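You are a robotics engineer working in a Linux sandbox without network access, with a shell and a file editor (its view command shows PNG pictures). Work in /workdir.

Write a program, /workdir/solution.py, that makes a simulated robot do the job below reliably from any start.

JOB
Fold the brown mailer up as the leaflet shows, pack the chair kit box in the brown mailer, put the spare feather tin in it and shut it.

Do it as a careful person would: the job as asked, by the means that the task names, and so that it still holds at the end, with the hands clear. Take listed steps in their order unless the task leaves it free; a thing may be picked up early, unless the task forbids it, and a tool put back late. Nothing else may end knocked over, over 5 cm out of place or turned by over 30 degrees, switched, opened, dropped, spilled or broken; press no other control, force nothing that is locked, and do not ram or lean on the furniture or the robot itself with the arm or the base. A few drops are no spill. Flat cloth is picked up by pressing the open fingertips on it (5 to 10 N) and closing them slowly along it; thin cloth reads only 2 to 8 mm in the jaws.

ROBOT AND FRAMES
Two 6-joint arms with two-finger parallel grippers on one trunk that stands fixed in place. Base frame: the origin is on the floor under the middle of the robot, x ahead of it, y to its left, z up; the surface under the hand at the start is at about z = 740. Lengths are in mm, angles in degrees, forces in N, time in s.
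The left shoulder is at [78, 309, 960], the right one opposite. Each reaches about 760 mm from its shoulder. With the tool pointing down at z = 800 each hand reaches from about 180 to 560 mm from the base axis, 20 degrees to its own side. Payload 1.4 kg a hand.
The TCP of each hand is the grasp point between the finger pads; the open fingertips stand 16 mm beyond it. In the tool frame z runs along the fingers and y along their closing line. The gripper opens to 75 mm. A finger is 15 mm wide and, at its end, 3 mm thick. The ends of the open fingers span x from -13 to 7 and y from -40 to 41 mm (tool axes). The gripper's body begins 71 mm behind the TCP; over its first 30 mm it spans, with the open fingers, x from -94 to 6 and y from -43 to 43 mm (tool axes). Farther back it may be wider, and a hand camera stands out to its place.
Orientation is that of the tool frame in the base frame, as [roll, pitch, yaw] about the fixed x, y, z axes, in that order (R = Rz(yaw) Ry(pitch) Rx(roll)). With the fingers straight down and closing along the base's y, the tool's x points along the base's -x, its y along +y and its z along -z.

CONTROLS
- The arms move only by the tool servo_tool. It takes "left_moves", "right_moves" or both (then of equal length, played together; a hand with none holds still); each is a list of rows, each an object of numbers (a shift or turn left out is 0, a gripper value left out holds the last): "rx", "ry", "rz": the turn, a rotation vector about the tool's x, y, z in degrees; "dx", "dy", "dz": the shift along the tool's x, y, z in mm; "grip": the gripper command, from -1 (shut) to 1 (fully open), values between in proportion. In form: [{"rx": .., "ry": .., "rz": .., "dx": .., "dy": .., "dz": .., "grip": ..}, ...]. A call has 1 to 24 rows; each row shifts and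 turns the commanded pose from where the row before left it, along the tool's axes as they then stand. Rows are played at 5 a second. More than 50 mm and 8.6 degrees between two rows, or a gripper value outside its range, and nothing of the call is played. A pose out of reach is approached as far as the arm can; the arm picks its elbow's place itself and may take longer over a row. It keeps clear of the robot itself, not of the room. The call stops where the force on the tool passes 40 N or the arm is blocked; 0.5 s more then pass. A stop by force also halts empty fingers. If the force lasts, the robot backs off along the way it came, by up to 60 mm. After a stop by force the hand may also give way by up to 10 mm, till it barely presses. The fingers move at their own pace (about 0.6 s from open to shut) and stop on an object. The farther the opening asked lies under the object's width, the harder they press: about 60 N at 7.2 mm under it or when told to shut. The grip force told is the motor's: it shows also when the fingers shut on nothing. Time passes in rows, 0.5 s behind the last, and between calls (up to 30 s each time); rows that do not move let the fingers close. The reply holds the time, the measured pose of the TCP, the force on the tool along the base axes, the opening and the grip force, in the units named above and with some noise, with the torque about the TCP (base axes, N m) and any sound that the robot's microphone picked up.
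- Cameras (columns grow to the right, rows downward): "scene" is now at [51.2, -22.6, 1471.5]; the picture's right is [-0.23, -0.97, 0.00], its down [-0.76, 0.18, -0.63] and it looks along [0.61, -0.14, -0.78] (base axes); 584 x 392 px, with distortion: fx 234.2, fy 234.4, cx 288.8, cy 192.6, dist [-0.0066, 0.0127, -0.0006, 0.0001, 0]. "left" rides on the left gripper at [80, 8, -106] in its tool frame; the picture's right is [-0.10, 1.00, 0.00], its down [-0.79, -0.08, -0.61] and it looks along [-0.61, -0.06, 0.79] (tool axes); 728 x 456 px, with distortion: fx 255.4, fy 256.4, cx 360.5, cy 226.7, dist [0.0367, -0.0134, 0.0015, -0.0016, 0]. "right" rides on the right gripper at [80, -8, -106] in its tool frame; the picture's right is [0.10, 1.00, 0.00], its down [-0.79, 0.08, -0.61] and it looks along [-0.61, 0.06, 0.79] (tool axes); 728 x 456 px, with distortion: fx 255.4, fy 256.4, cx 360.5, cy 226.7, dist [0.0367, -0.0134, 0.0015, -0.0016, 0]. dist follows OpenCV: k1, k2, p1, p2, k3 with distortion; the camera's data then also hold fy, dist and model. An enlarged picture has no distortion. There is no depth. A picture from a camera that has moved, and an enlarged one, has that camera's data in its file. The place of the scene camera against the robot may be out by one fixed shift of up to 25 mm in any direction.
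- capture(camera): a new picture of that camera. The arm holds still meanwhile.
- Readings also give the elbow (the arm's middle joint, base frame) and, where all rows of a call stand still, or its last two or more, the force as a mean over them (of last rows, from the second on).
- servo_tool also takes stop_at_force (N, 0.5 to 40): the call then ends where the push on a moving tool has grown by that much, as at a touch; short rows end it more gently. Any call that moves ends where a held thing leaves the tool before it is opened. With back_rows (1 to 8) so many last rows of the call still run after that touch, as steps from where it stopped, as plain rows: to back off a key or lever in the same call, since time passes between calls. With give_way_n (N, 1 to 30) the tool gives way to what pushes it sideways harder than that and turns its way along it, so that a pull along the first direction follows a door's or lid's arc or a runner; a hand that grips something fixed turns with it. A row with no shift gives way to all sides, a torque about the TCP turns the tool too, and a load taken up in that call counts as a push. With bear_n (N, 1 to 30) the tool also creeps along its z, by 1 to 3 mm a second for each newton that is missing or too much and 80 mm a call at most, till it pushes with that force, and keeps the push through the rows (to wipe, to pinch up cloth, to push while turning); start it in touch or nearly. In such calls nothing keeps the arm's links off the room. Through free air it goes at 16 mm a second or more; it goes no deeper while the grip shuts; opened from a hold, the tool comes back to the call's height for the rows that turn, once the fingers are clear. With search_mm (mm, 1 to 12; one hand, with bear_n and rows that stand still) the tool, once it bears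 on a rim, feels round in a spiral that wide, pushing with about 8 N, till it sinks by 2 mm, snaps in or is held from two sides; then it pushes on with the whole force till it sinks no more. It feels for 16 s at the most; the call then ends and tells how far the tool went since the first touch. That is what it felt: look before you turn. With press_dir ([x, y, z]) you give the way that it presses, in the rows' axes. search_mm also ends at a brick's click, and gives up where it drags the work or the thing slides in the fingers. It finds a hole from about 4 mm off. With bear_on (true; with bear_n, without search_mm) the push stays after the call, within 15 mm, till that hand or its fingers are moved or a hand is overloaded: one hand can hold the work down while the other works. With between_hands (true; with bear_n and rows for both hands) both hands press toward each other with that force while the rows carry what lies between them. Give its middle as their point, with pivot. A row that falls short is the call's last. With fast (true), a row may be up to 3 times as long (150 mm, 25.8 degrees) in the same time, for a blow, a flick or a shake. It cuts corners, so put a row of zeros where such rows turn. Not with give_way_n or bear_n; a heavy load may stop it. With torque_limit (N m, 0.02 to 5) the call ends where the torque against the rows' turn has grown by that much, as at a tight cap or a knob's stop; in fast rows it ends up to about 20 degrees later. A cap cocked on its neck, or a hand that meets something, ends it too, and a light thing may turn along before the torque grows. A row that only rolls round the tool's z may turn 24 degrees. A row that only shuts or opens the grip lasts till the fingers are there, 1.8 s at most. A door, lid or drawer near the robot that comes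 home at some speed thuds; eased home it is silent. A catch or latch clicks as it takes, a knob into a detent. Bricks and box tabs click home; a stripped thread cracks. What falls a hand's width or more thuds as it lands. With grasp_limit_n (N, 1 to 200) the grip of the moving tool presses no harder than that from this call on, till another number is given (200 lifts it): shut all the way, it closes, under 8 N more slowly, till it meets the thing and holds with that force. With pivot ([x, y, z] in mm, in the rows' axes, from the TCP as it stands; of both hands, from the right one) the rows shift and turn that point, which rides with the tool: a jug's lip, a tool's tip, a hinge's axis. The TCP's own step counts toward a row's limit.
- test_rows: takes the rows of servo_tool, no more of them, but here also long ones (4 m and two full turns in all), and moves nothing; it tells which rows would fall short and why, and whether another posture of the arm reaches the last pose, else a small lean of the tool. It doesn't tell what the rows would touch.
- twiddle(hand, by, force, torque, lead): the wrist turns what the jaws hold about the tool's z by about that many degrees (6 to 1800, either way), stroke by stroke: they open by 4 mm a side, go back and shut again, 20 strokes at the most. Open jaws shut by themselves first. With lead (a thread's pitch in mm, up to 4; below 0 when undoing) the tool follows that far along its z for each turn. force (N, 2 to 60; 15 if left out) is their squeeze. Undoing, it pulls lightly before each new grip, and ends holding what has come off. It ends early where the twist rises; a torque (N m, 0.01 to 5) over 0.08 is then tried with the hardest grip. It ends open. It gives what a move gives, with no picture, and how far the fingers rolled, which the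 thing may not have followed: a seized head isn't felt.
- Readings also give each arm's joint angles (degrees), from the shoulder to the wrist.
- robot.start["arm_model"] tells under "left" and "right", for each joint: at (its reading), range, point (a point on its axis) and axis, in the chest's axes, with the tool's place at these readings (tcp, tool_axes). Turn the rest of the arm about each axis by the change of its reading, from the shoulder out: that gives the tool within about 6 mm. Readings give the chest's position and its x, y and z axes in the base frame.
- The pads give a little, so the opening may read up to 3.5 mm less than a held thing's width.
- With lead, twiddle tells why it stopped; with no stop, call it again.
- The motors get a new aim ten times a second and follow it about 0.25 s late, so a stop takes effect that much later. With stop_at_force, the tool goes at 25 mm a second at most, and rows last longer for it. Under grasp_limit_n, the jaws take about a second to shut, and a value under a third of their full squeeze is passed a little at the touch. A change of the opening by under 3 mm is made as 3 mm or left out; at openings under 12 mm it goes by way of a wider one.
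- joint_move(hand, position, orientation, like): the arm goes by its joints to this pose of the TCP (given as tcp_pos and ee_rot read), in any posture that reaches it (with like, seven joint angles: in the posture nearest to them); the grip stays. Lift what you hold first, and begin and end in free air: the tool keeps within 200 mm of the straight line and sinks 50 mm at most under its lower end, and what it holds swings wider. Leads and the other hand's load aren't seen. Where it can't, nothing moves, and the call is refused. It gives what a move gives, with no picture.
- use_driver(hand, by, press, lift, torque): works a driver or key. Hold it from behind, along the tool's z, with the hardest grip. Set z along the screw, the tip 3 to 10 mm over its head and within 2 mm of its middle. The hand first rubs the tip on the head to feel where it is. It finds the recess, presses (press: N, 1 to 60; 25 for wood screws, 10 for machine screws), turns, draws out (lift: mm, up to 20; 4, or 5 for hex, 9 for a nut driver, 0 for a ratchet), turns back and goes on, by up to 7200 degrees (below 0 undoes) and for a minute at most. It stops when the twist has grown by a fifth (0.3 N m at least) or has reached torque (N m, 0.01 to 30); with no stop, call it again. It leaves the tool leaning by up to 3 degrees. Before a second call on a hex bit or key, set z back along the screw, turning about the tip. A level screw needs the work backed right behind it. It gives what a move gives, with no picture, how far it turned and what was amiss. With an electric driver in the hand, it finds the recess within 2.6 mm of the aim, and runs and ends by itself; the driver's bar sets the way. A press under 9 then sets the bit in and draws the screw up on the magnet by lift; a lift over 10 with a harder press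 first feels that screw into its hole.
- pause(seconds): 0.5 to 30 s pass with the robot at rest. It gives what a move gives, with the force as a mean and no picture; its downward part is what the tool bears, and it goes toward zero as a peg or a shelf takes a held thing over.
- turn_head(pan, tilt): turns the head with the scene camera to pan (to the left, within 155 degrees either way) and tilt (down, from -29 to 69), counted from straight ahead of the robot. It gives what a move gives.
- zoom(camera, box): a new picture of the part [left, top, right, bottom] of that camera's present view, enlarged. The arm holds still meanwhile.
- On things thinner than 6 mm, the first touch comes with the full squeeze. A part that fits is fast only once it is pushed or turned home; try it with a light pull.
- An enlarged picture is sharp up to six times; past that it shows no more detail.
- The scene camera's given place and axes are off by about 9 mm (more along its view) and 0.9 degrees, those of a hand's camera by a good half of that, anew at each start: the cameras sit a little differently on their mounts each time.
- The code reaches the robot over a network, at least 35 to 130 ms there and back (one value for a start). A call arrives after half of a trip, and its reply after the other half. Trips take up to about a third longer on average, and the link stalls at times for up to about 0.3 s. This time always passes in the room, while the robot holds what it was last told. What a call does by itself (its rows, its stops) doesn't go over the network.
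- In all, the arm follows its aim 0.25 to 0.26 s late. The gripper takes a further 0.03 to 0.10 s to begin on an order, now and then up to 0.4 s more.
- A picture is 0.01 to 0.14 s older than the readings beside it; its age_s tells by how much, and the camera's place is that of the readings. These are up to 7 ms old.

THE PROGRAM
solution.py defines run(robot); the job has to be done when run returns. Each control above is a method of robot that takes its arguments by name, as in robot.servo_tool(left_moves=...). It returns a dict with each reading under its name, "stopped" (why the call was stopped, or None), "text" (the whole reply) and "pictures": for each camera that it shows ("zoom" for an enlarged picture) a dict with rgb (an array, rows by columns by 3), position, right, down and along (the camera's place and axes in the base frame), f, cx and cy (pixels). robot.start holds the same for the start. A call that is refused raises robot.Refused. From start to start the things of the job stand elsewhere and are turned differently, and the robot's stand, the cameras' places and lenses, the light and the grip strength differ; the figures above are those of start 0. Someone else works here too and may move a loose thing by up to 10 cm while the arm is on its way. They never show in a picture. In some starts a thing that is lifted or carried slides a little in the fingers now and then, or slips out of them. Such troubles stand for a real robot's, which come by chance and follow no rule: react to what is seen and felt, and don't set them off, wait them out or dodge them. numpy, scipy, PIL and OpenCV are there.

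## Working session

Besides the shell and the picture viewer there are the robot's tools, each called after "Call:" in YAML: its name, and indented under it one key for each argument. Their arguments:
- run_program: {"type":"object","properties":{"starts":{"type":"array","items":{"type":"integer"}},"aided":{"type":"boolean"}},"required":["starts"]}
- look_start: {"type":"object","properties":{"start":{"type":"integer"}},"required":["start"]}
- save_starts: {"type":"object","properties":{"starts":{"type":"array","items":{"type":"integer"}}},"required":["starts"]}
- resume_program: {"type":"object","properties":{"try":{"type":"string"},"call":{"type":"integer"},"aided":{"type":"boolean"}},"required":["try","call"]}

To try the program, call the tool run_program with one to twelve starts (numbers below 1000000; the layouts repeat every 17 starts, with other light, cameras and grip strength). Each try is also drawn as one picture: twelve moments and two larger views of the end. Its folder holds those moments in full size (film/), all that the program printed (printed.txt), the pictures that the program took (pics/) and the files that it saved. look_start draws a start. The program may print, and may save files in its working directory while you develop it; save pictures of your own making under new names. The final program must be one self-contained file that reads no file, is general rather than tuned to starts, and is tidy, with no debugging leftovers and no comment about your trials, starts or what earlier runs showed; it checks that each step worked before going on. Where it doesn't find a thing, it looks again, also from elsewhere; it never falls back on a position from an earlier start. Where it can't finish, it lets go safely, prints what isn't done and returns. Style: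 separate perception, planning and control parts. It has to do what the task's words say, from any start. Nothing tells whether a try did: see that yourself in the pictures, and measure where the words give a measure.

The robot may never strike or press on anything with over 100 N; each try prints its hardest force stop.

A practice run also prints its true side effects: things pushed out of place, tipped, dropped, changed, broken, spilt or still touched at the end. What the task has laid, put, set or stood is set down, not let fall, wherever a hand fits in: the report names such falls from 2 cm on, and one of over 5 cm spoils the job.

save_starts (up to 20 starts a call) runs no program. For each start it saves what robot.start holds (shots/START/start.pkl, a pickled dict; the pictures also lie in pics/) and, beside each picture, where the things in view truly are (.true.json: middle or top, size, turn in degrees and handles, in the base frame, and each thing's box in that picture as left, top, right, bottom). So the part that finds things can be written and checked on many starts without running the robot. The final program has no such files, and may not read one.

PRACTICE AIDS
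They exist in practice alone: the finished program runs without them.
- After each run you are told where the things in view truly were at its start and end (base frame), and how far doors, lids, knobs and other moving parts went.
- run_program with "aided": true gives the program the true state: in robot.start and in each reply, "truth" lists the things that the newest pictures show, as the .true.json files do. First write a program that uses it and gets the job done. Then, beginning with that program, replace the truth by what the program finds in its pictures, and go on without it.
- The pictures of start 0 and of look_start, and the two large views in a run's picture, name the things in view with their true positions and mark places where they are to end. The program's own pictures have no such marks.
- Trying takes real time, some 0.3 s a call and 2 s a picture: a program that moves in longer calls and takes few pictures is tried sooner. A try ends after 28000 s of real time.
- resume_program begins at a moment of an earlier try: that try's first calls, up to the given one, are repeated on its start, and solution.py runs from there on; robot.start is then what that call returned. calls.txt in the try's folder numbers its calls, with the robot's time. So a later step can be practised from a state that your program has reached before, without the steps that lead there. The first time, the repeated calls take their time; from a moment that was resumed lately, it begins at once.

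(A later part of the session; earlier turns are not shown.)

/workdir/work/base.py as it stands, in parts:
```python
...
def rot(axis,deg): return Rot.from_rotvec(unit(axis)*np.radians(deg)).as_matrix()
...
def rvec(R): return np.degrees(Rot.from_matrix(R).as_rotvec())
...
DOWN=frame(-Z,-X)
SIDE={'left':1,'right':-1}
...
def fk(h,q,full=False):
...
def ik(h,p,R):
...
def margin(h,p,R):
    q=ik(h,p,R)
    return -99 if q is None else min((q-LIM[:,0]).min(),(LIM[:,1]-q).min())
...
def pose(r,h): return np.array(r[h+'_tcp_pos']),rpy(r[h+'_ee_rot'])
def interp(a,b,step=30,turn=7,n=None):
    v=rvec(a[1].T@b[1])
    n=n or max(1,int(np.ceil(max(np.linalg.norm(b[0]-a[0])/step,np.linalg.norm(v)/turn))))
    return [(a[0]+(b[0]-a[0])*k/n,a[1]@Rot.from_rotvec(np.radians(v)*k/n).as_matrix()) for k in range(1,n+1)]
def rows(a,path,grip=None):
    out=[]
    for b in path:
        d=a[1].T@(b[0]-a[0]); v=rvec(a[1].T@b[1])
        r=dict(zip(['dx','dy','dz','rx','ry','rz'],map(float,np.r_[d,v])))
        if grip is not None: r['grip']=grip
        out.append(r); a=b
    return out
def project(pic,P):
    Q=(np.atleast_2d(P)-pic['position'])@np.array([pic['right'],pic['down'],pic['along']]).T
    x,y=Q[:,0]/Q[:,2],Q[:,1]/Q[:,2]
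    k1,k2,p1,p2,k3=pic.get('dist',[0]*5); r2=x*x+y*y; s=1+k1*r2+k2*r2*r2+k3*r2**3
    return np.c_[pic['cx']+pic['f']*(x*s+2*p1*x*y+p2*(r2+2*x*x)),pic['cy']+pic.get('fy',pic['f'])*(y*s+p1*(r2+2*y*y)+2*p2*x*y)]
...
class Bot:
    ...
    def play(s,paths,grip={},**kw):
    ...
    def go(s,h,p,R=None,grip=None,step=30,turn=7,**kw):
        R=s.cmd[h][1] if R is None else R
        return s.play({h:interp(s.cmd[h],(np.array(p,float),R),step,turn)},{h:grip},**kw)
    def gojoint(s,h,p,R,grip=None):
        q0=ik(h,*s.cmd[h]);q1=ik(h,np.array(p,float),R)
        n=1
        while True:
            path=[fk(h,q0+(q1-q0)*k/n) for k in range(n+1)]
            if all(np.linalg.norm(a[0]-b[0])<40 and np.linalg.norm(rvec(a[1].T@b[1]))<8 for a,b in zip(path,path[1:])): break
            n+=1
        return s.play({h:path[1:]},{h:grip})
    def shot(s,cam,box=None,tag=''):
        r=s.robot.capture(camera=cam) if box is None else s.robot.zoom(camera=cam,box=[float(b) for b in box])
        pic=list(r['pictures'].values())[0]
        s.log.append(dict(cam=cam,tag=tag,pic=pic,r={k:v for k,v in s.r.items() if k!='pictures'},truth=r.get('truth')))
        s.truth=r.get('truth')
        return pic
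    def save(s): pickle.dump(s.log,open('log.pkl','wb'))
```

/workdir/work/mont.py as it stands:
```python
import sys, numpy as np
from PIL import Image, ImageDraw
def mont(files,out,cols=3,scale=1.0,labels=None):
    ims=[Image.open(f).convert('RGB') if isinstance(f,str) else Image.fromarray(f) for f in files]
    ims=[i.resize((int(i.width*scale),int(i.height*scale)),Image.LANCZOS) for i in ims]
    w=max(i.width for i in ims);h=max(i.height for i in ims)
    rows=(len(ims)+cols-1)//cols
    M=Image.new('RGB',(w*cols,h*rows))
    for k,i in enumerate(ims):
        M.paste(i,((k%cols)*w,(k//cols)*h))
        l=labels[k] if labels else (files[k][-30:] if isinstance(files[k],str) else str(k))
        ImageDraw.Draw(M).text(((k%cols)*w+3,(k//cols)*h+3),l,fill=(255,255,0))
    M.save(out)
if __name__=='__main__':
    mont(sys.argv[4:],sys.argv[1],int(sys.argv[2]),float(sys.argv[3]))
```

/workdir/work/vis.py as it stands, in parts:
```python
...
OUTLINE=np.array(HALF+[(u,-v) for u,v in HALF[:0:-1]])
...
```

```bash
cd /workdir; cat > work/t.py <<'EOF'
exec(open('/workdir/work/base.py').read())
from scipy.optimize import least_squares
np.set_printoptions(precision=2)
C=pickle.load(open('/workdir/work/cal5.pkl','rb'))
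def grav(h,q):
    p,R,P,A=fk(h,q,True)
    ms=[(1.47,(P[1]+P[2])/2,1),(.98,(P[2]+P[3])/2,2),(.47,(P[3]+P[4])/2,3),(.4,P[4],4),(.7,p+R@[-40,0,-85],5)]
    return np.array([sum(m*9.81*np.cross(c-P[j],-Z)@A[j]/1000 for m,c,k in ms if k>=j) for j in range(6)])
for h in SIDE:
    E=[e for e in C if e['h']==h]
    for e in E: e['q']=ik(h,e['p'],e['R']);e['g']=grav(h,e['q'])
    for name,use in [('off',[0,3]),('off+sag',[0,1,3]),('off+sag+play',[0,1,2,3]),('all',[0,1,2,3,4])]:
        def res(x):
            x=x.reshape(5,6)*np.isin(range(5),use)[:,None];r=[]
            for e in E:
                p,R=fk(h,e['q']+x[0]+x[1]*e['g']+x[2]*np.tanh(e['g']/.05))
                p=p+R@x[3,:3];R=R@Rot.from_rotvec(np.radians(x[3,3:])).as_matrix()
                Rb=Rot.from_rotvec(np.radians(x[4,3:])).as_matrix();c=np.array([333,-86,743.]);p=Rb@(p-c)+c+x[4,:3];R=Rb@R
                r+=[e['D']@e['p']+e['d']-p,3*rvec(e['D']@e['R']@R.T)]
            return np.r_[np.concatenate(r),(x*np.array([[.3]*6,[.3]*6,[.5]*6,[.1]*3+[.5]*3,[.1]*3+[.5]*3])).ravel()]
        s=least_squares(res,np.zeros(30));r=s.fun[:-30].reshape(-1,6)
        print(h,name,r.std(0)/[1,1,1,3,3,3]);
        if len(use)>3: print(s.x.reshape(5,6))
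    print(np.array([e['g'] for e in E]).mean(0),np.array([e['g'] for e in E]).std(0))
EOF
python3 work/t.py
```

```text
left off [0.85 1.29 1.2  0.18 0.2  0.16]
left off+sag [0.8  1.26 1.2  0.18 0.18 0.15]
left off+sag+play [0.8  1.25 1.21 0.17 0.16 0.14]
[[-0.2   0.46 -0.38  1.05  0.98  0.92]
 [ 0.   -0.01  0.04  0.23  0.01  0.02]
 [-0.    0.17 -0.14  0.13  0.02  0.22]
 [ 0.87  1.83 -4.31 -0.61 -0.51 -0.39]
 [-5.7  -4.6  -5.25  9.39 -0.9  -0.02]]
left all [0.61 0.59 0.46 0.13 0.12 0.09]
[[-0.44  0.08  0.13  0.88  0.24  1.28]
 [-0.    0.06  0.05  0.44  0.53  0.04]
 [-0.    0.03  0.05  0.03  0.05  0.38]
 [ 1.35  2.44 -5.2  -0.35 -0.46 -0.54]
 [ 4.65 -2.18  3.49  0.12 -1.31 -0.72]]
[ 0.   10.67  4.98  0.08  0.04 -0.  ] [0.   1.25 0.27 0.23 0.2  0.01]
right off [2.12 2.76 1.7  0.19 0.33 0.23]
right off+sag [1.46 2.72 1.08 0.34 0.33 0.27]
right off+sag+play [1.47 2.64 1.06 0.35 0.34 0.28]
[[-1.54  2.22 -2.41  4.54 -0.23 -0.72]
 [ 0.   -0.12  0.06  0.15 -0.33  0.09]
 [-0.    0.8  -0.87  0.11 -0.29  0.65]
 [-1.28 -1.6   6.32  0.29 -0.31 -0.21]
 [33.92  9.78 32.14 22.91  3.23  4.88]]
right all [0.59 0.57 0.32 0.09 0.14 0.11]
[[-1.24 -0.24  0.    3.34 -0.76  0.29]
 [ 0.    0.05  0.08  0.32  0.04 -0.01]
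 [-0.   -0.09  0.    0.07  0.12 -0.07]
 [ 0.46 -1.21  2.81 -0.07 -0.07  0.14]
 [13.21  2.22 -1.46 -0.3  -0.68  1.16]]
[ 0.    8.43  4.61 -0.05  0.04 -0.  ] [0.   2.12 0.37 0.33 0.2  0.01]
```

```bash
cd /workdir
cat > work/cal.py <<'EOF'
def grav(h,q):
    p,R,P,A=fk(h,q,True)
    ms=[(1.47,(P[1]+P[2])/2,1),(.98,(P[2]+P[3])/2,2),(.47,(P[3]+P[4])/2,3),(.4,P[4],4),(.7,p+R@[-40,0,-85],5)]
    return np.array([sum(m*9.81*np.cross(c-P[j],-Z)@A[j]/1000 for m,c,k in ms if k>=j) for j in range(6)])
CAL={'left':np.array([[-0.44,0.08,0.13,0.88,0.24,1.28],[0,0.06,0.05,0.44,0.53,0.04],[0,0.03,0.05,0.03,0.05,0.38],[1.35,2.44,-5.2,-0.35,-0.46,-0.54],[4.65,-2.18,3.49,0.12,-1.31,-0.72]]),
'right':np.array([[-1.24,-0.24,0,3.34,-0.76,0.29],[0,0.05,0.08,0.32,0.04,-0.01],[0,-0.09,0,0.07,0.12,-0.07],[0.46,-1.21,2.81,-0.07,-0.07,0.14],[13.21,2.22,-1.46,-0.3,-0.68,1.16]])}
def true_of(h,T):
    x=CAL[h];q=ik(h,*T)
    if q is None: raise RuntimeError('reach %s %s'%(h,T[0]))
    g=grav(h,q);p,R=fk(h,q+x[0]+x[1]*g+x[2]*np.tanh(g/.05))
    Rb=Rot.from_rotvec(np.radians(x[4,3:])).as_matrix();c=np.array([333,-86,743.])
    return Rb@(p-c)+c+x[4,:3],Rb@R
def cmd_of(h,T):
    C=T
    for i in range(3):
        A=true_of(h,C);C=(C[0]+T[0]-A[0],T[1]@A[1].T@C[1])
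    return C
TIP=np.array([.5,0,16])
class Bot2(Bot):
    def __init__(s,robot,M):
        super().__init__(robot); s.M=M
    def tip(s,h,cmd=False):
        p,R=true_of(h,s.cmd[h] if cmd else pose(s.r,h)); return s.M[1].T@(p+R@TIP-s.M[0]),s.M[1].T@R
    def tocmd(s,h,T):
        R=s.M[1]@T[1]; return cmd_of(h,(s.M[0]+s.M[1]@T[0]-R@TIP,R))
    def path(s,h,pts,step=30,turn=7):
        a=s.tip(h,True);out=[]
        for b in pts:
            b=(np.array(b[0],float),b[1]) if len(b)==2 else (np.array(b,float),a[1])
            out+=interp(a,b,step,turn);a=b
        out=[s.tocmd(h,T) for T in out]
        m=min(margin(h,*T) for T in out)
        if m<0: print('LIMIT',h,m)
        return out
    def mv(s,h,pts,step=30,grip=None,turn=7,**kw):
        return s.play({h:s.path(h,pts,step,turn)},{h:grip},**kw)
    def mv2(s,L,R,step=30,grip={},**kw):
        return s.play({'left':s.path('left',L,step),'right':s.path('right',R,step)},grip,**kw)
    def jm(s,h,p,R,grip=None): return s.gojoint(h,*s.tocmd(h,(np.array(p,float),R)),grip=grip)
    def rep(s,h,tag=''):
        print(tag,h[0],'tip',s.tip(h)[0],'cmd',s.tip(h,True)[0],'F',s.M[1].T@s.r[h+'_force'],'w',s.r[h+'_width'],[l for l in s.r['text'].split('\n') if 'sound' in l or 'hear' in l])
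    def look(s,tag='',w=66,c=(20,0,30)):
        if not hasattr(s,'sc'): s.sc=s.shot('scene')
        c=project(s.sc,s.M[0]+s.M[1]@c)[0]
        s.shot('scene',[c[0]-1.5*w,c[1]-w,c[0]+1.5*w,c[1]+w],tag); s.ang(tag)
    def ang(s,tag=''):
        if s.truth:
            o=[]
            for t in s.truth:
                n=t['name'].replace('brown mailer','').split()
                if 'now' in t:
                    if abs(t['now'])>.4:o.append(''.join(w[0] for w in n)+('g' if n[-1]=='wing' else '')+'=%.0f'%t['now'])
                elif not n: o.append('M%s %s t%s'%(t['centre'],t['yaw'],t['tilt']))
            print(tag,' '.join(o))
def tool(az,tilt,roll=0):
    """fingers point down, leaning by tilt so that they point towards azimuth az; roll 0: camera under/behind"""
    return rot(Z,az)@rot(Y,-tilt)@DOWN@rot(Z,roll)
M5=(np.array([333,-86,740.]),rot(Z,-14.2))
EOF
cat > work/e1.py <<'EOF'
def run(robot):
    B=Bot2(robot,M5)
    robot.turn_head(pan=-15,tilt=65)
    B.mv('left',[([-50,250,150],tool(-30,25))],grip=-1)
    B.mv('right',[([20,-60,60],tool(60,25))],grip=-1)
    B.mv('right',[[20,-60,12]]);B.rep('right')
    for z in range(8,-9,-2):
        B.mv('right',[[20,-60,z]]);B.rep('right')
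    B.mv('left',[([-130,40,60],tool(-20,30))]);B.mv('left',[[-128,40,10]])
    for z in range(6,-5,-2):
        B.mv('left',[[-128,40,z]]);B.rep('left')
    B.mv('left',[[-128,40,-1]])
    B.look('a')
    for u in range(-122,-109,3):
        B.mv('left',[[u,40,-1]]);B.rep('left')
    B.shot('left');B.ang()
    for u,z in [(-110,4),(-109,10),(-105,18),(-95,25)]:
        B.mv('left',[[u,40,z]],step=3);B.rep('left');B.look('b')
    B.save()
EOF
cat work/base.py work/cal.py work/e1.py > solution.py
```

```text
(no output)
```

Call:
run_program:
  starts: [5]
  aided: true

```text
start 5: the program ran to its end; ended at 33 s after 38 calls; force stops 0; side effects: mailer is still touched; picture: runs/006_start5/film.png
truly, at the start (base frame, mm): brown mailer middle [333.0, -86.0, 741.0], turned -104.0 degrees; chair kit box middle [415.0, 236.0, 751.0], turned 153.0 degrees; brown mailer inside top [337.0, -87.0, 743.0], turned -104.0 degrees; spare feather tin middle [224.0, 109.0, 749.0], turned 68.0 degrees; brown mailer front wall middle [252.0, -66.0, 741.0], turned to 0.0 degrees (shut 90.0, open 0.0); brown mailer back wall middle [415.0, -107.0, 741.0], turned to -0.0 degrees (shut 90.0, open 0.0); brown mailer left inner wall middle [384.0, 114.0, 741.0], turned to -0.0 degrees (shut 90.0, open 0.0); brown mailer right outer wall middle [300.0, -218.0, 741.0], turned to -0.0 degrees (shut 90.0, open 0.0); brown mailer right front ear middle [223.0, -185.0, 741.0], turned to -0.0 degrees (shut 90.0, open 0.0); brown mailer right back ear middle [383.0, -225.0, 741.0], turned to 0.0 degrees (shut 90.0, open 0.0); brown mailer left wall top middle [375.0, 81.0, 741.0], turned to -0.0 degrees (shut 90.0, open 0.0); brown mailer right wall top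 middle [291.0, -253.0, 741.0], turned to -0.0 degrees (shut 90.0, open 0.0); brown mailer left outer wall middle [366.0, 46.0, 741.0], turned to -0.0 degrees (shut 90.0, open 0.0); brown mailer left front ear middle [283.0, 53.0, 741.0], turned to -0.0 degrees (shut 90.0, open 0.0); brown mailer left back ear middle [443.0, 13.0, 741.0], turned to 0.0 degrees (shut 90.0, open 0.0); brown mailer lid middle [495.0, -127.0, 741.0], turned to -0.0 degrees (shut 90.0, open 0.0)
truly, at the end (base frame, mm): brown mailer middle [334.0, -86.0, 741.0], turned -104.0 degrees; chair kit box middle [415.0, 236.0, 751.0], turned 153.0 degrees; brown mailer inside top [338.0, -87.0, 743.0], turned -104.0 degrees; spare feather tin middle [224.0, 109.0, 749.0], turned 68.0 degrees; brown mailer right outer wall middle [300.0, -218.0, 741.0], turned to 0.0 degrees (shut 90.0, open 0.0); brown mailer right back ear middle [384.0, -225.0, 742.0], turned to 0.0 degrees (shut 90.0, open 0.0); brown mailer back wall middle [415.0, -106.0, 741.0], turned to 0.0 degrees (shut 90.0, open 0.0); brown mailer front wall middle [252.0, -65.0, 742.0], turned to 0.0 degrees (shut 90.0, open 0.0); brown mailer right wall top middle [292.0, -252.0, 742.0], turned to -0.0 degrees (shut 90.0, open 0.0); brown mailer right front ear middle [224.0, -184.0, 742.0], turned to 0.0 degrees (shut 90.0, open 0.0); brown mailer left front ear middle [283.0, 53.0, 742.0], turned to -0.0 degrees (shut 90.0, open 0.0); brown mailer right inner wall middle [283.0, -286.0, 742.0], turned to -0.0 degrees (shut 90.0, open 0.0); brown mailer right lid wing middle [466.0, -239.0, 742.0], turned to 0.0 degrees (shut 90.0, open 0.0); brown mailer lid middle [495.0, -126.0, 742.0], turned to -0.0 degrees (shut 90.0,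 open 0.0); brown mailer left outer wall middle [367.0, 46.0, 742.0], turned to 0.0 degrees (shut 90.0, open 0.0); brown mailer left wall top middle [376.0, 81.0, 742.0], turned to -0.0 degrees (shut 90.0, open 0.0)
truly, parts that move: brown mailer front wall turns from 90 (shut) to 0 (open) degrees: 0 at the start, 0 to 0 on the way, 0 at the end; brown mailer back wall turns from 90 (shut) to 0 (open) degrees: -0 at the start, -0 to -0 on the way, 0 at the end; brown mailer left inner wall turns from 90 (shut) to 0 (open) degrees: -0 at the start, -0 to -0 on the way, -0 at the end; brown mailer right outer wall turns from 90 (shut) to 0 (open) degrees: -0 at the start, -0 to -0 on the way, 0 at the end; brown mailer right front ear turns from 90 (shut) to 0 (open) degrees: -0 at the start, -0 to -0 on the way, 0 at the end; brown mailer right back ear turns from 90 (shut) to 0 (open) degrees: 0 at the start, 0 to 0 on the way, 0 at the end; brown mailer left wall top turns from 90 (shut) to 0 (open) degrees: -0 at the start, -0 to -0 on the way, -0 at the end; brown mailer right wall top turns from 90 (shut) to 0 (open) degrees: -0 at the start, -0 to -0 on the way, -0 at the end
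 r tip [ 21.4 -59.3  13.5] cmd [ 20. -60.  12.] F [-1.4  0.1  3.1] w 0.0 []
 r tip [ 20.3 -59.9   8.6] cmd [ 20. -60.   8.] F [-0.2  0.3  1.8] w 0.0 []
 r tip [ 20.4 -59.5   7.2] cmd [ 20. -60.   6.] F [0.3 0.5 2. ] w 0.0 []
 r tip [ 20.7 -59.9   6.1] cmd [ 20. -60.   4.] F [-1.2 -0.4  2.6] w 0.0 []
 r tip [ 20.7 -59.8   5.8] cmd [ 20. -60.   2.] F [-0.5 -1.   4.8] w 0.0 []
 r tip [ 20.9 -59.7   5.4] cmd [ 20. -60.  -0.] F [-2.2 -2.2  8.4] w 0.0 []
 r tip [ 20.9 -59.6   5.3] cmd [ 20. -60.  -2.] F [-2.6 -1.   9.3] w 0.0 []
 r tip [ 20.6 -59.3   5. ] cmd [ 20. -60.  -4.] F [-3.  -2.8 12.3] w 0.0 []
 r tip [ 20.5 -59.2   4.6] cmd [ 20. -60.  -6.] F [-4.2 -4.6 16.2] w 0.0 []
 r tip [ 20.5 -59.2   4.3] cmd [ 20. -60.  -8.] F [-4.8 -5.1 18.8] w 0.0 []
 l tip [-128.8   38.8   56.4] cmd [-128.   40.    6.] F [-0.8 -0.2  0. ] w 0.0 []
 l tip [-128.8   38.8   56.4] cmd [-128.   40.    4.] F [-0.1  0.5  1. ] w 0.0 []
 l tip [-128.8   38.8   56.4] cmd [-128.   40.    2.] F [-0.  -0.3  1.2] w 0.0 []
 l tip [-128.8   38.9   56.4] cmd [-128.   40.    0.] F [ 0.3 -0.4  0.7] w 0.0 []
 l tip [-128.8   38.9   56.3] cmd [-128.   40.   -2.] F [-0.7 -0.7  1.1] w 0.0 []
 l tip [-128.8   38.9   56.3] cmd [-128.   40.   -4.] F [-0.5 -0.2  0.8] w 0.0 []
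a M[333.0, -86.0, 741.0] -104.0 t0
 l tip [-123.9   38.8   59. ] cmd [-122.   40.   -1.] F [-1.4  1.4  0.3] w 0.0 []
 l tip [-121.4   39.9   57.4] cmd [-119.   40.   -1.] F [-3.8  4.4  0.2] w 0.0 []
 l tip [-118.4   39.7   57.5] cmd [-116.   40.   -1.] F [-3.9  4.2  2. ] w 0.0 []
 l tip [-114.6   40.3   57.8] cmd [-113.   40.   -1.] F [-0.7  1.7  0. ] w 0.0 []
 l tip [-111.1   40.2   58.2] cmd [-110.   40.   -1.] F [-1.3  1.6 -0.1] w 0.0 []
 M[333.0, -86.0, 741.0] -104.0 t0
 l tip [-112.7   41.2   60.8] cmd [-110.   40.    4.] F [-0.1 -0.2 -1.3] w 0.0 []
b M[334.0, -86.0, 741.0] -104.0 t0
 l tip [-111.2   40.5   67. ] cmd [-109.   40.   10.] F [ 1.2 -1.9 -1.8] w 0.0 []
b M[334.0, -86.0, 741.0] -104.0 t0
 l tip [-107.7   40.7   74.7] cmd [-105.   40.   18.] F [ 0.2 -0.1 -1.1] w 0.0 []
b M[334.0, -86.0, 741.0] -104.0 t0
 l tip [-96.7  39.3  83.3] cmd [-95.  40.  25.] F [-1.2  0.4 -0.5] w 0.0 []
b M[334.0, -86.0, 741.0] -104.0 t0
```

```bash
cd /workdir; cat > work/last.sh <<'EOF'
#!/bin/bash
# usage: last.sh [cols] [scale] : montage of the newest run's pictures
d=$(ls -d /workdir/runs/*/ | sort | tail -1); echo $d; tail -1 $d/calls.txt; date
python3 /workdir/work/mont.py /workdir/work/m1.png ${1:-3} ${2:-0.8} $(ls $d/pics/*.png | grep -v -e /000_ -e _scene)
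EOF
chmod +x work/last.sh; work/last.sh; head -16 runs/006*/printed.txt
```

```text
/workdir/runs/006_start5/
38 33.1 s zoom
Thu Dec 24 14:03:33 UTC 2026
 r tip [ 21.4 -59.3  13.5] cmd [ 20. -60.  12.] F [-1.4  0.1  3.1] w 0.0 []
 r tip [ 20.3 -59.9   8.6] cmd [ 20. -60.   8.] F [-0.2  0.3  1.8] w 0.0 []
 r tip [ 20.4 -59.5   7.2] cmd [ 20. -60.   6.] F [0.3 0.5 2. ] w 0.0 []
 r tip [ 20.7 -59.9   6.1] cmd [ 20. -60.   4.] F [-1.2 -0.4  2.6] w 0.0 []
 r tip [ 20.7 -59.8   5.8] cmd [ 20. -60.   2.] F [-0.5 -1.   4.8] w 0.0 []
 r tip [ 20.9 -59.7   5.4] cmd [ 20. -60.  -0.] F [-2.2 -2.2  8.4] w 0.0 []
 r tip [ 20.9 -59.6   5.3] cmd [ 20. -60.  -2.] F [-2.6 -1.   9.3] w 0.0 []
 r tip [ 20.6 -59.3   5. ] cmd [ 20. -60.  -4.] F [-3.  -2.8 12.3] w 0.0 []
 r tip [ 20.5 -59.2   4.6] cmd [ 20. -60.  -6.] F [-4.2 -4.6 16.2] w 0.0 []
 r tip [ 20.5 -59.2   4.3] cmd [ 20. -60.  -8.] F [-4.8 -5.1 18.8] w 0.0 []
 l tip [-128.8   38.8   56.4] cmd [-128.   40.    6.] F [-0.8 -0.2  0. ] w 0.0 []
 l tip [-128.8   38.8   56.4] cmd [-128.   40.    4.] F [-0.1  0.5  1. ] w 0.0 []
 l tip [-128.8   38.8   56.4] cmd [-128.   40.    2.] F [-0.  -0.3  1.2] w 0.0 []
 l tip [-128.8   38.9   56.4] cmd [-128.   40.    0.] F [ 0.3 -0.4  0.7] w 0.0 []
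 l tip [-128.8   38.9   56.3] cmd [-128.   40.   -2.] F [-0.7 -0.7  1.1] w 0.0 []
 l tip [-128.8   38.9   56.3] cmd [-128.   40.   -4.] F [-0.5 -0.2  0.8] w 0.0 []
```

View /workdir/work/m1.png

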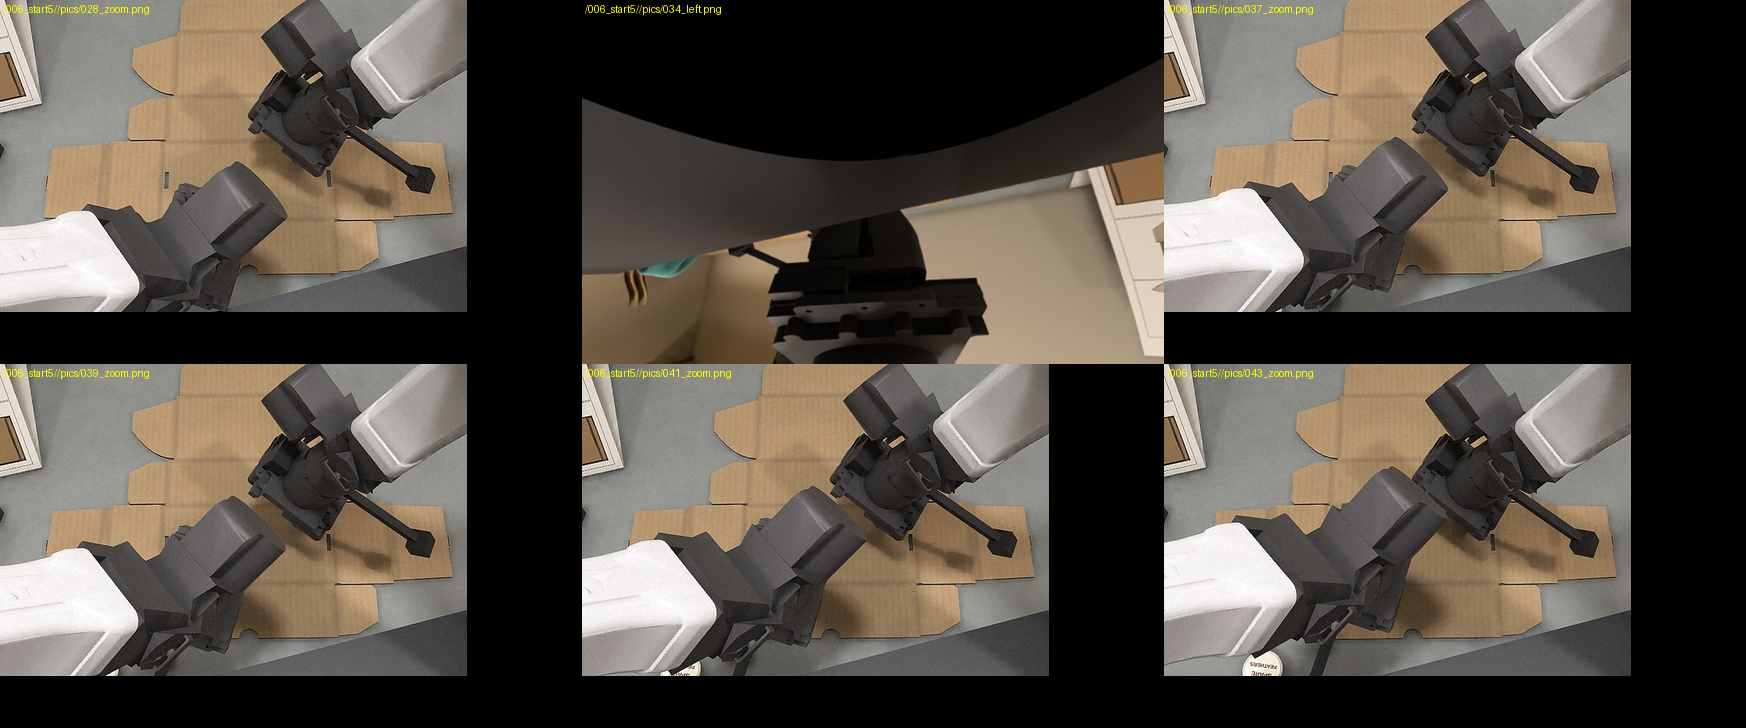

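```bash
cd /workdir
cat > work/t.py <<'EOF'
exec(open('/workdir/work/base.py').read())
import sys,json;sys.path.insert(0,'/workdir/work');from mont import mont
ims=[]
for s in range(17):
    d=pickle.load(open(f'/workdir/shots/{s}/start.pkl','rb'));pic=d['pictures']['scene']
    us=np.arange(850,50,-3.5);vs=np.arange(750,-750,-3.5)
    V,U=np.meshgrid(vs,us)
    px=project(pic,np.c_[U.ravel(),V.ravel(),0*U.ravel()+740]).astype(np.float32).reshape(U.shape+(2,))
    im=cv2.remap(pic['rgb'],px[...,0],px[...,1],cv2.INTER_LINEAR)
    for x in range(200,801,200): cv2.line(im,(0,int((850-x)/3.5)),(430,int((850-x)/3.5)),(0,255,255))
    for y in range(-600,601,200): cv2.line(im,(int((750-y)/3.5),0),(int((750-y)/3.5),230),(0,255,255) if y else (255,0,0))
    ims.append(im)
mont(ims,'/workdir/work/m1.png',4,1)
EOF
python3 work/t.py
```

```text
(no output)
```

View /workdir/work/m1.png

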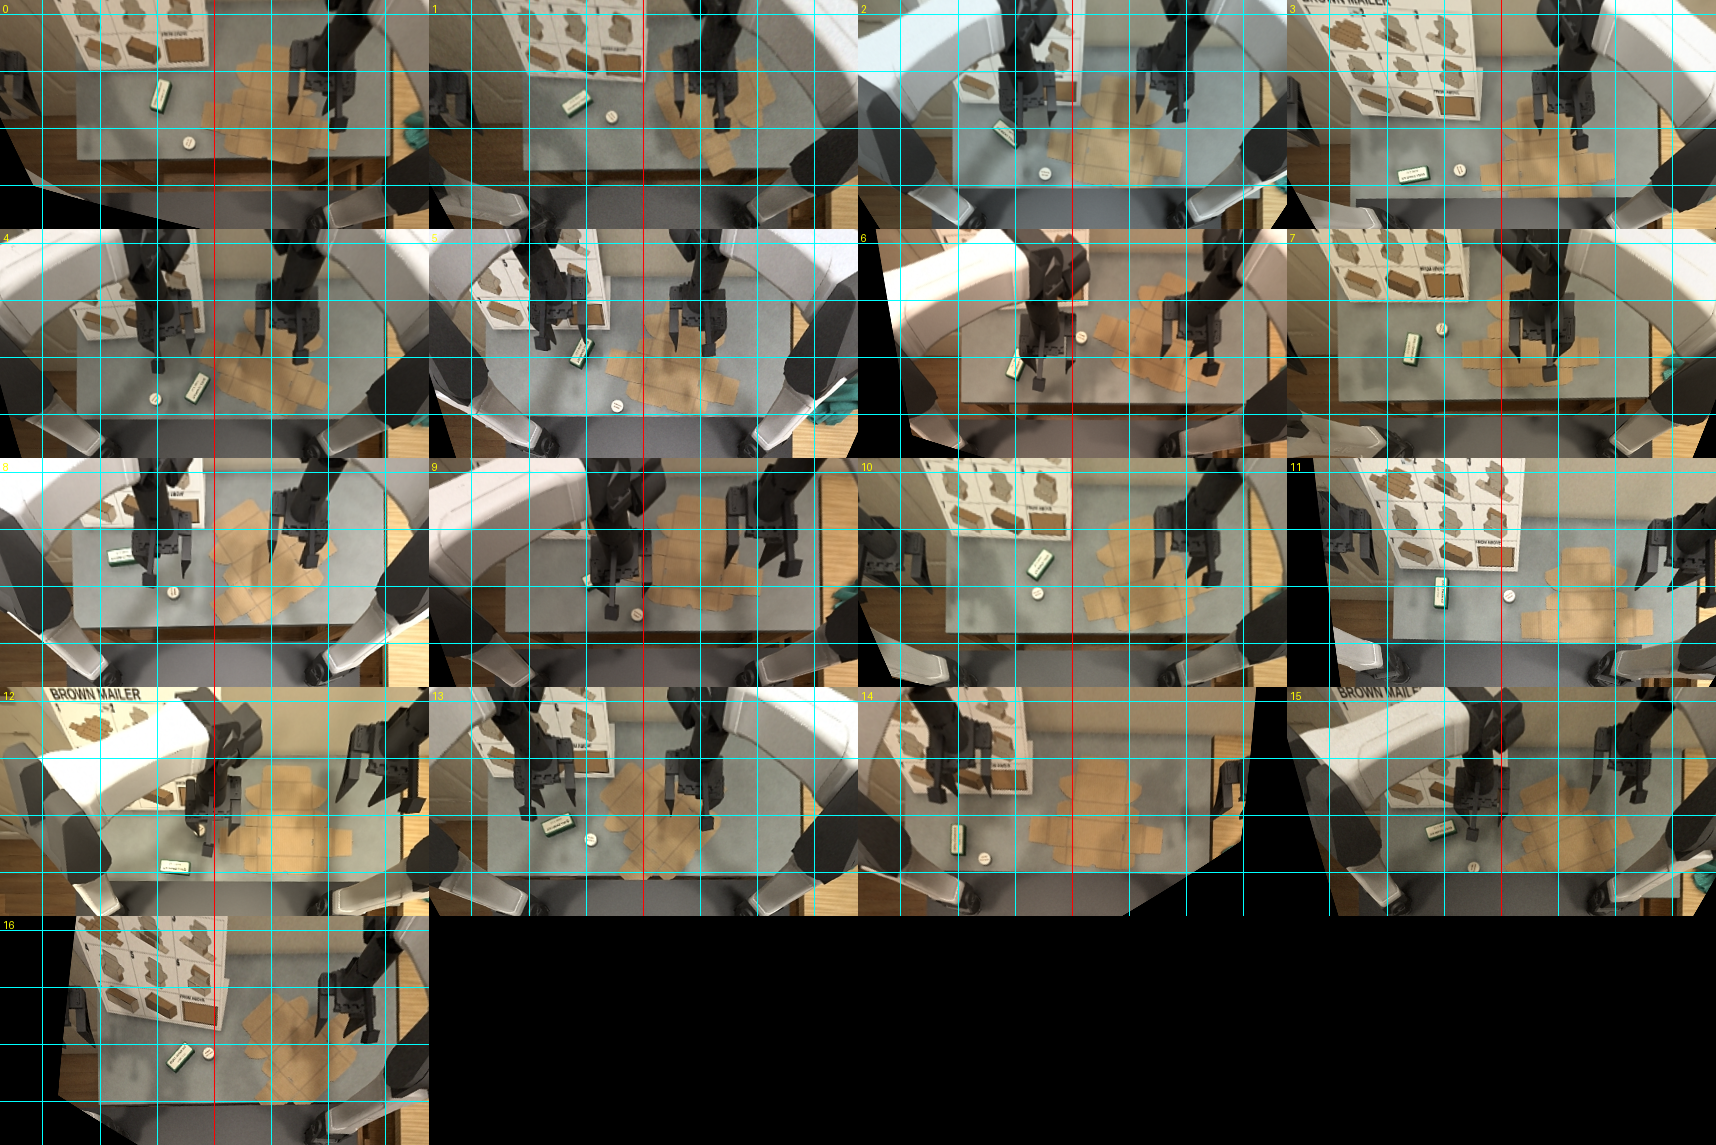

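```bash
cd /workdir
cat > work/e1.py <<'EOF'
def run(robot):
    B=Bot2(robot,M5)
    robot.turn_head(pan=-15,tilt=65)
    RL=rot(Y,-8)@tool(-90,15)
    B.mv('left',[([-50,200,150],RL)],grip=-1)
    B.mv('right',[([35,-75,60],tool(80,35))],grip=-1)
    B.mv('right',[[35,-75,12]]);B.mv('right',[[35,-75,-1]],step=3);B.rep('right')
    B.mv('left',[[-124,70,60]]);B.mv('left',[[-124,70,10]])
    for z in range(4,-3,-2):
        B.mv('left',[[-124,70,z]]);B.rep('left')
    B.mv('left',[[-124,70,0]])
    for u in range(-120,-113,2):
        B.mv('left',[[u,70,0]]);B.rep('left')
    B.shot('left');B.ang()
    def arc(a,r): return [-51.5-r*np.cos(np.radians(a)),70,r*np.sin(np.radians(a))]
    for a in [6,15,30]:
        B.mv('left',[arc(a,63)],step=3);B.rep('left');B.shot('left');B.ang(a)
    for a in [60,90,120,150]:
        B.mv('left',[arc(a-15,55),arc(a,55)],step=5);B.rep('left');B.look(a)
        B.mv('left',[arc(b,55) for b in range(a-10,a-61,-10) if b>20],step=10);B.look('rel')
        B.mv('left',[arc(b,55) for b in range(a-50,a+1,10) if b>20],step=10)
    B.save()
EOF
cat work/base.py work/cal.py work/e1.py > solution.py
```

```text
(no output)
```

Call:
run_program:
  starts: [5]
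  aided: true

```text
start 5: the program ran to its end; ended at 48 s after 44 calls; force stops 0; side effects: mailer is still touched; picture: runs/007_start5/film.png
truly, at the start (base frame, mm): brown mailer middle [333.0, -86.0, 741.0], turned -104.0 degrees; chair kit box middle [415.0, 236.0, 751.0], turned 153.0 degrees; brown mailer inside top [337.0, -87.0, 743.0], turned -104.0 degrees; spare feather tin middle [224.0, 109.0, 749.0], turned 68.0 degrees; brown mailer front wall middle [252.0, -66.0, 741.0], turned to 0.0 degrees (shut 90.0, open 0.0); brown mailer back wall middle [415.0, -107.0, 741.0], turned to -0.0 degrees (shut 90.0, open 0.0); brown mailer left inner wall middle [384.0, 114.0, 741.0], turned to -0.0 degrees (shut 90.0, open 0.0); brown mailer right outer wall middle [300.0, -218.0, 741.0], turned to -0.0 degrees (shut 90.0, open 0.0); brown mailer right front ear middle [223.0, -185.0, 741.0], turned to -0.0 degrees (shut 90.0, open 0.0); brown mailer right back ear middle [383.0, -225.0, 741.0], turned to 0.0 degrees (shut 90.0, open 0.0); brown mailer left wall top middle [375.0, 81.0, 741.0], turned to -0.0 degrees (shut 90.0, open 0.0); brown mailer right wall top middle [291.0, -253.0, 741.0], turned to -0.0 degrees (shut 90.0, open 0.0); brown mailer left outer wall middle [366.0, 46.0, 741.0], turned to -0.0 degrees (shut 90.0, open 0.0); brown mailer left front ear middle [283.0, 53.0, 741.0], turned to -0.0 degrees (shut 90.0, open 0.0); brown mailer left back ear middle [443.0, 13.0, 741.0], turned to 0.0 degrees (shut 90.0, open 0.0); brown mailer lid middle [495.0, -127.0, 741.0], turned to -0.0 degrees (shut 90.0, open 0.0)
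truly, at the end (base frame, mm): brown mailer middle [335.0, -85.0, 741.0], turned -104.0 degrees; chair kit box middle [415.0, 236.0, 751.0], turned 153.0 degrees; brown mailer inside top [338.0, -86.0, 743.0], turned -104.0 degrees; spare feather tin middle [224.0, 109.0, 749.0], turned 68.0 degrees; brown mailer right outer wall middle [301.0, -217.0, 741.0], turned to 0.0 degrees (shut 90.0, open 0.0); brown mailer right back ear middle [385.0, -224.0, 742.0], turned to 0.0 degrees (shut 90.0, open 0.0); brown mailer left outer wall middle [368.0, 47.0, 742.0], turned to -0.0 degrees (shut 90.0, open 0.0); brown mailer right wall top middle [293.0, -251.0, 742.0], turned to -0.0 degrees (shut 90.0, open 0.0); brown mailer back wall middle [416.0, -105.0, 741.0], turned to 0.0 degrees (shut 90.0, open 0.0); brown mailer left front ear middle [284.0, 54.0, 742.0], turned to -0.0 degrees (shut 90.0, open 0.0); brown mailer left wall top middle [377.0, 82.0, 742.0], turned to -0.0 degrees (shut 90.0, open 0.0); brown mailer front wall middle [253.0, -64.0, 742.0], turned to 0.0 degrees (shut 90.0, open 0.0); brown mailer left back ear middle [445.0, 14.0, 742.0], turned to 0.0 degrees (shut 90.0, open 0.0); brown mailer right front ear middle [225.0, -183.0, 742.0], turned to 0.0 degrees (shut 90.0, open 0.0); brown mailer right inner wall middle [284.0, -285.0, 742.0], turned to -0.0 degrees (shut 90.0, open 0.0); brown mailer right lid wing middle [467.0, -238.0, 741.0], turned to 0.0 degrees (shut 90.0, open 0.0)
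truly, parts that move: brown mailer front wall turns from 90 (shut) to 0 (open) degrees: 0 at the start, 0 to 0 on the way, 0 at the end; brown mailer back wall turns from 90 (shut) to 0 (open) degrees: -0 at the start, -0 to -0 on the way, 0 at the end; brown mailer left inner wall turns from 90 (shut) to 0 (open) degrees: -0 at the start, -0 to -0 on the way, -0 at the end; brown mailer right outer wall turns from 90 (shut) to 0 (open) degrees: -0 at the start, -0 to -0 on the way, 0 at the end; brown mailer right front ear turns from 90 (shut) to 0 (open) degrees: -0 at the start, -0 to -0 on the way, 0 at the end; brown mailer right back ear turns from 90 (shut) to 0 (open) degrees: 0 at the start, 0 to 0 on the way, 0 at the end; brown mailer left wall top turns from 90 (shut) to 0 (open) degrees: -0 at the start, -0 to -0 on the way, -0 at the end; brown mailer right wall top turns from 90 (shut) to 0 (open) degrees: -0 at the start, -0 to -0 on the way, -0 at the end
 r tip [ 35.8 -73.4   5.8] cmd [ 35. -75.  -1.] F [-3.5 -3.7 12.9] w 0.0 []
 l tip [-124.    68.2   19.3] cmd [-124.   70.    4.] F [0.3 0.6 0.7] w 0.0 []
 l tip [-124.    68.3   19.3] cmd [-124.   70.    2.] F [0.4 0.8 0.8] w 0.0 []
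 l tip [-124.    68.3   19.3] cmd [-124.   70.    0.] F [0.4 0.1 1.7] w 0.0 []
 l tip [-124.    68.3   19.3] cmd [-124.   70.   -2.] F [-0.   0.8  1.3] w 0.0 []
 l tip [-121.3   69.8   19.1] cmd [-120.   70.    0.] F [ 0.3 -1.2 -2. ] w 0.0 []
 l tip [-120.1   69.5   19.4] cmd [-118.   70.    0.] F [-1.6  0.5  3. ] w 0.0 []
 l tip [-117.5   69.6   19. ] cmd [-116.   70.    0.] F [-0.9  0.8  0.5] w 0.0 []
 l tip [-114.9   69.5   19.1] cmd [-114.   70.    0.] F [-4.6  2.3  0.2] w 0.0 []
 M[334.0, -85.0, 741.0] -104.0 t0
 l tip [-116.4   71.7   22.7] cmd [-114.2   70.     6.6] F [-0.9  0.3 -0.9] w 0.0 []
6 M[334.0, -85.0, 741.0] -104.0 t0
 l tip [-113.8   71.7   33.1] cmd [-112.4   70.    16.3] F [-0.4 -1.2 -1.8] w 0.0 []
15 M[334.0, -85.0, 741.0] -104.0 t0
 l tip [-107.6   71.3   47.4] cmd [-106.1   70.    31.5] F [-0.5 -1.  -0.9] w 0.0 []
30 M[334.0, -85.0, 741.0] -104.0 t0
 l tip [-80.1  70.8  67.5] cmd [-79.   70.   47.6] F [-0.7  0.7  0.5] w 0.0 []
60 M[334.0, -85.0, 741.0] -104.0 t0
rel M[334.0, -85.0, 741.0] -104.0 t0
 l tip [-51.9  69.2  74.8] cmd [-51.5  70.   55. ] F [-1.9  0.6 -0.1] w 0.0 []
90 M[334.0, -85.0, 741.0] -104.0 t0
rel M[334.0, -85.0, 741.0] -104.0 t0
 l tip [-25.8  69.7  66.6] cmd [-24.   70.   47.6] F [-2.2  1.5 -0.9] w 0.0 []
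120 M[334.0, -85.0, 741.0] -104.0 t0
rel M[334.0, -85.0, 741.0] -104.0 t0
 l tip [-6.1 70.3 47.1] cmd [-3.9 70.  27.5] F [-2.3  1.9  0.8] w 0.0 []
150 M[334.0, -85.0, 741.0] -104.0 t0
rel M[335.0, -85.0, 741.0] -104.0 t0
```

```bash
cd /workdir; work/last.sh 4 .7
```

```text
/workdir/runs/007_start5/
44 48.3 s servo_tool
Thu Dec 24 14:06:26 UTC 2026
```

View /workdir/work/m1.png

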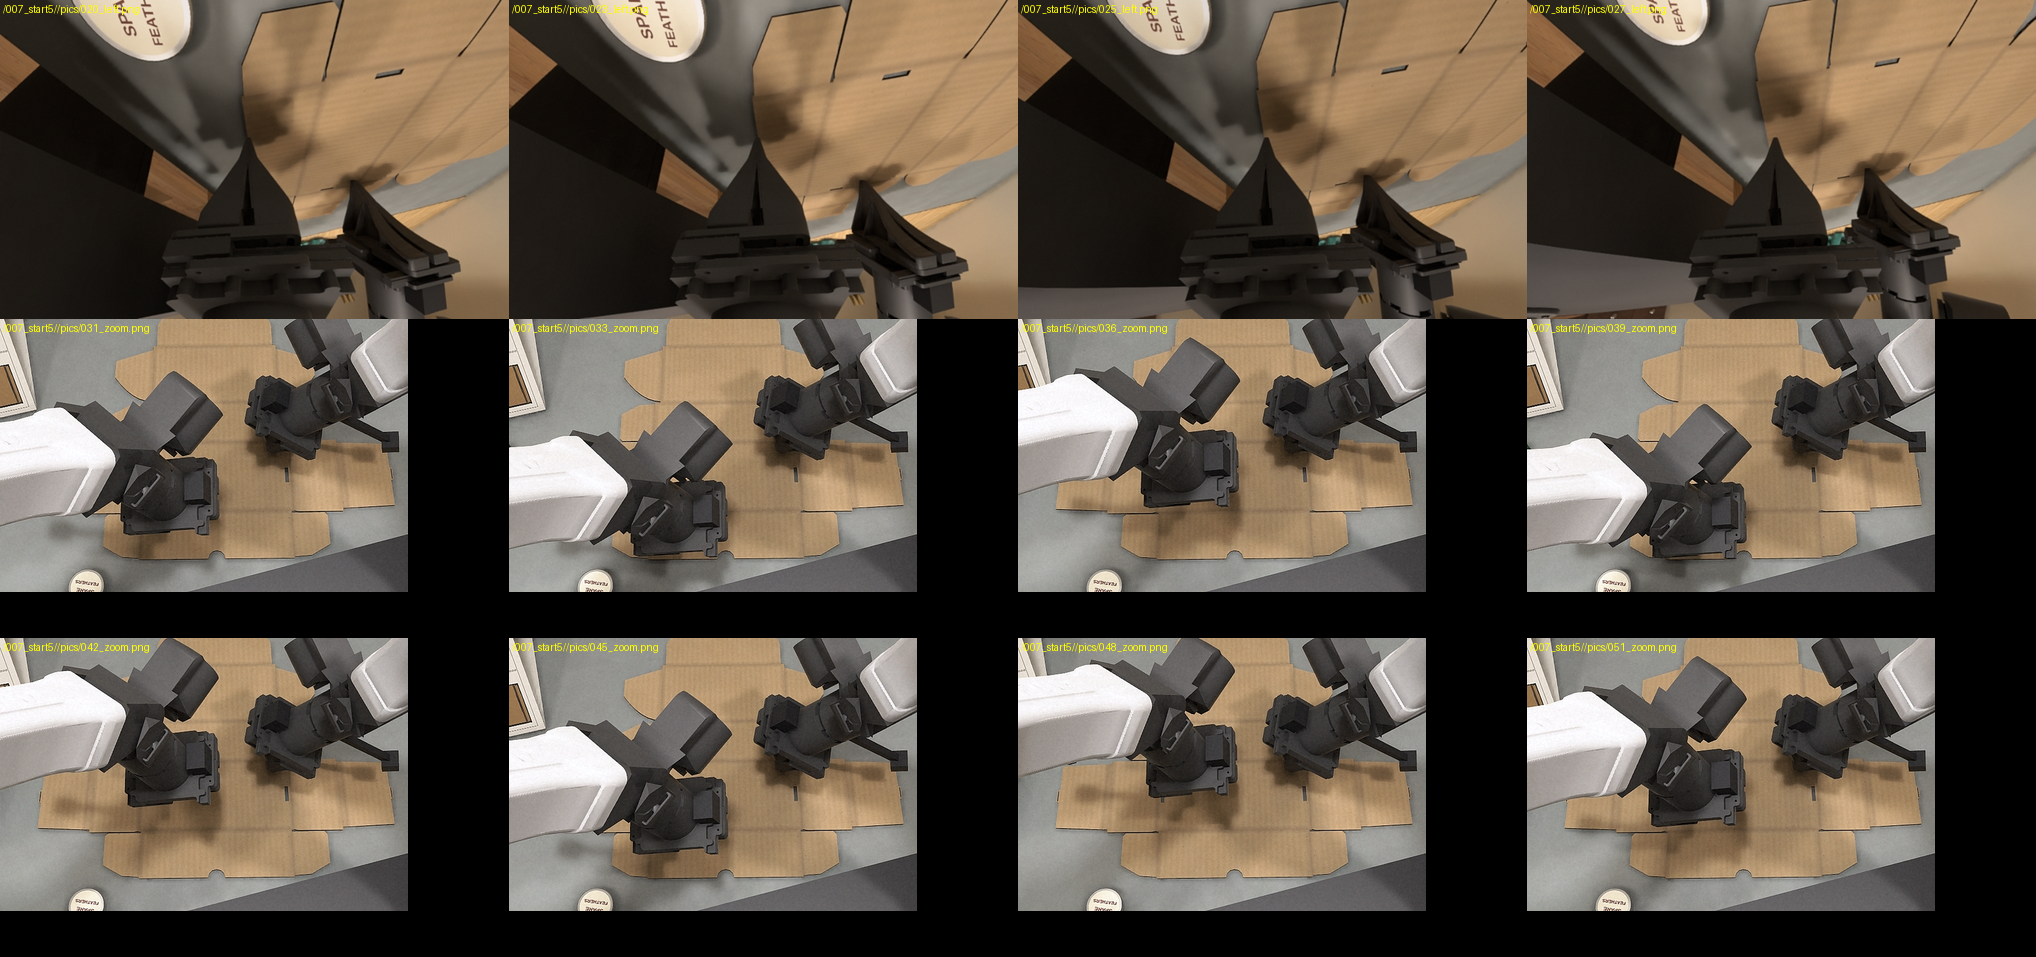

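```bash
cd /workdir; cat > work/e1.py <<'EOF'
def run(robot):
    B=Bot2(robot,M5)
    RL=rot(Y,-8)@tool(-90,15)
    B.go('right',[250,-520,1000.],DOWN,grip=-1)
    B.mv('left',[([-50,200,150],RL)],grip=-1)
    B.mv('left',[[-124,70,60]]);r=B.mv('left',[[-124,70,10]]);print(r['text'][-400:])
    r=B.mv('left',[[-100,70,40]]);print(r['text'][-300:])
    B.cmd['left']=pose(r,'left')
    r=B.mv('left',[[0,70,140]])
    T=B.cmd['left']
    for name,R,z in [('down',DOWN,760),('down',DOWN,820),('down',DOWN,900),('-90',tool(-90,0),760),('-90',tool(-90,0),820),('-90',tool(-90,0),900),('-90 30',tool(-90,30),760),('-90 60',tool(-90,60),780),('-140',tool(-140,0),760)]:
        path=[(np.array([330,0,z]),R)]+[(np.array([x,0,z]),R) for x in range(290,110,-8)]
        r=robot.test_rows(left_moves=rows(T,path))
        print(name,z,r['text'][:420])
    print(list(r))
EOF
cat work/base.py work/cal.py work/e1.py > solution.py
```

```text
(no output)
```

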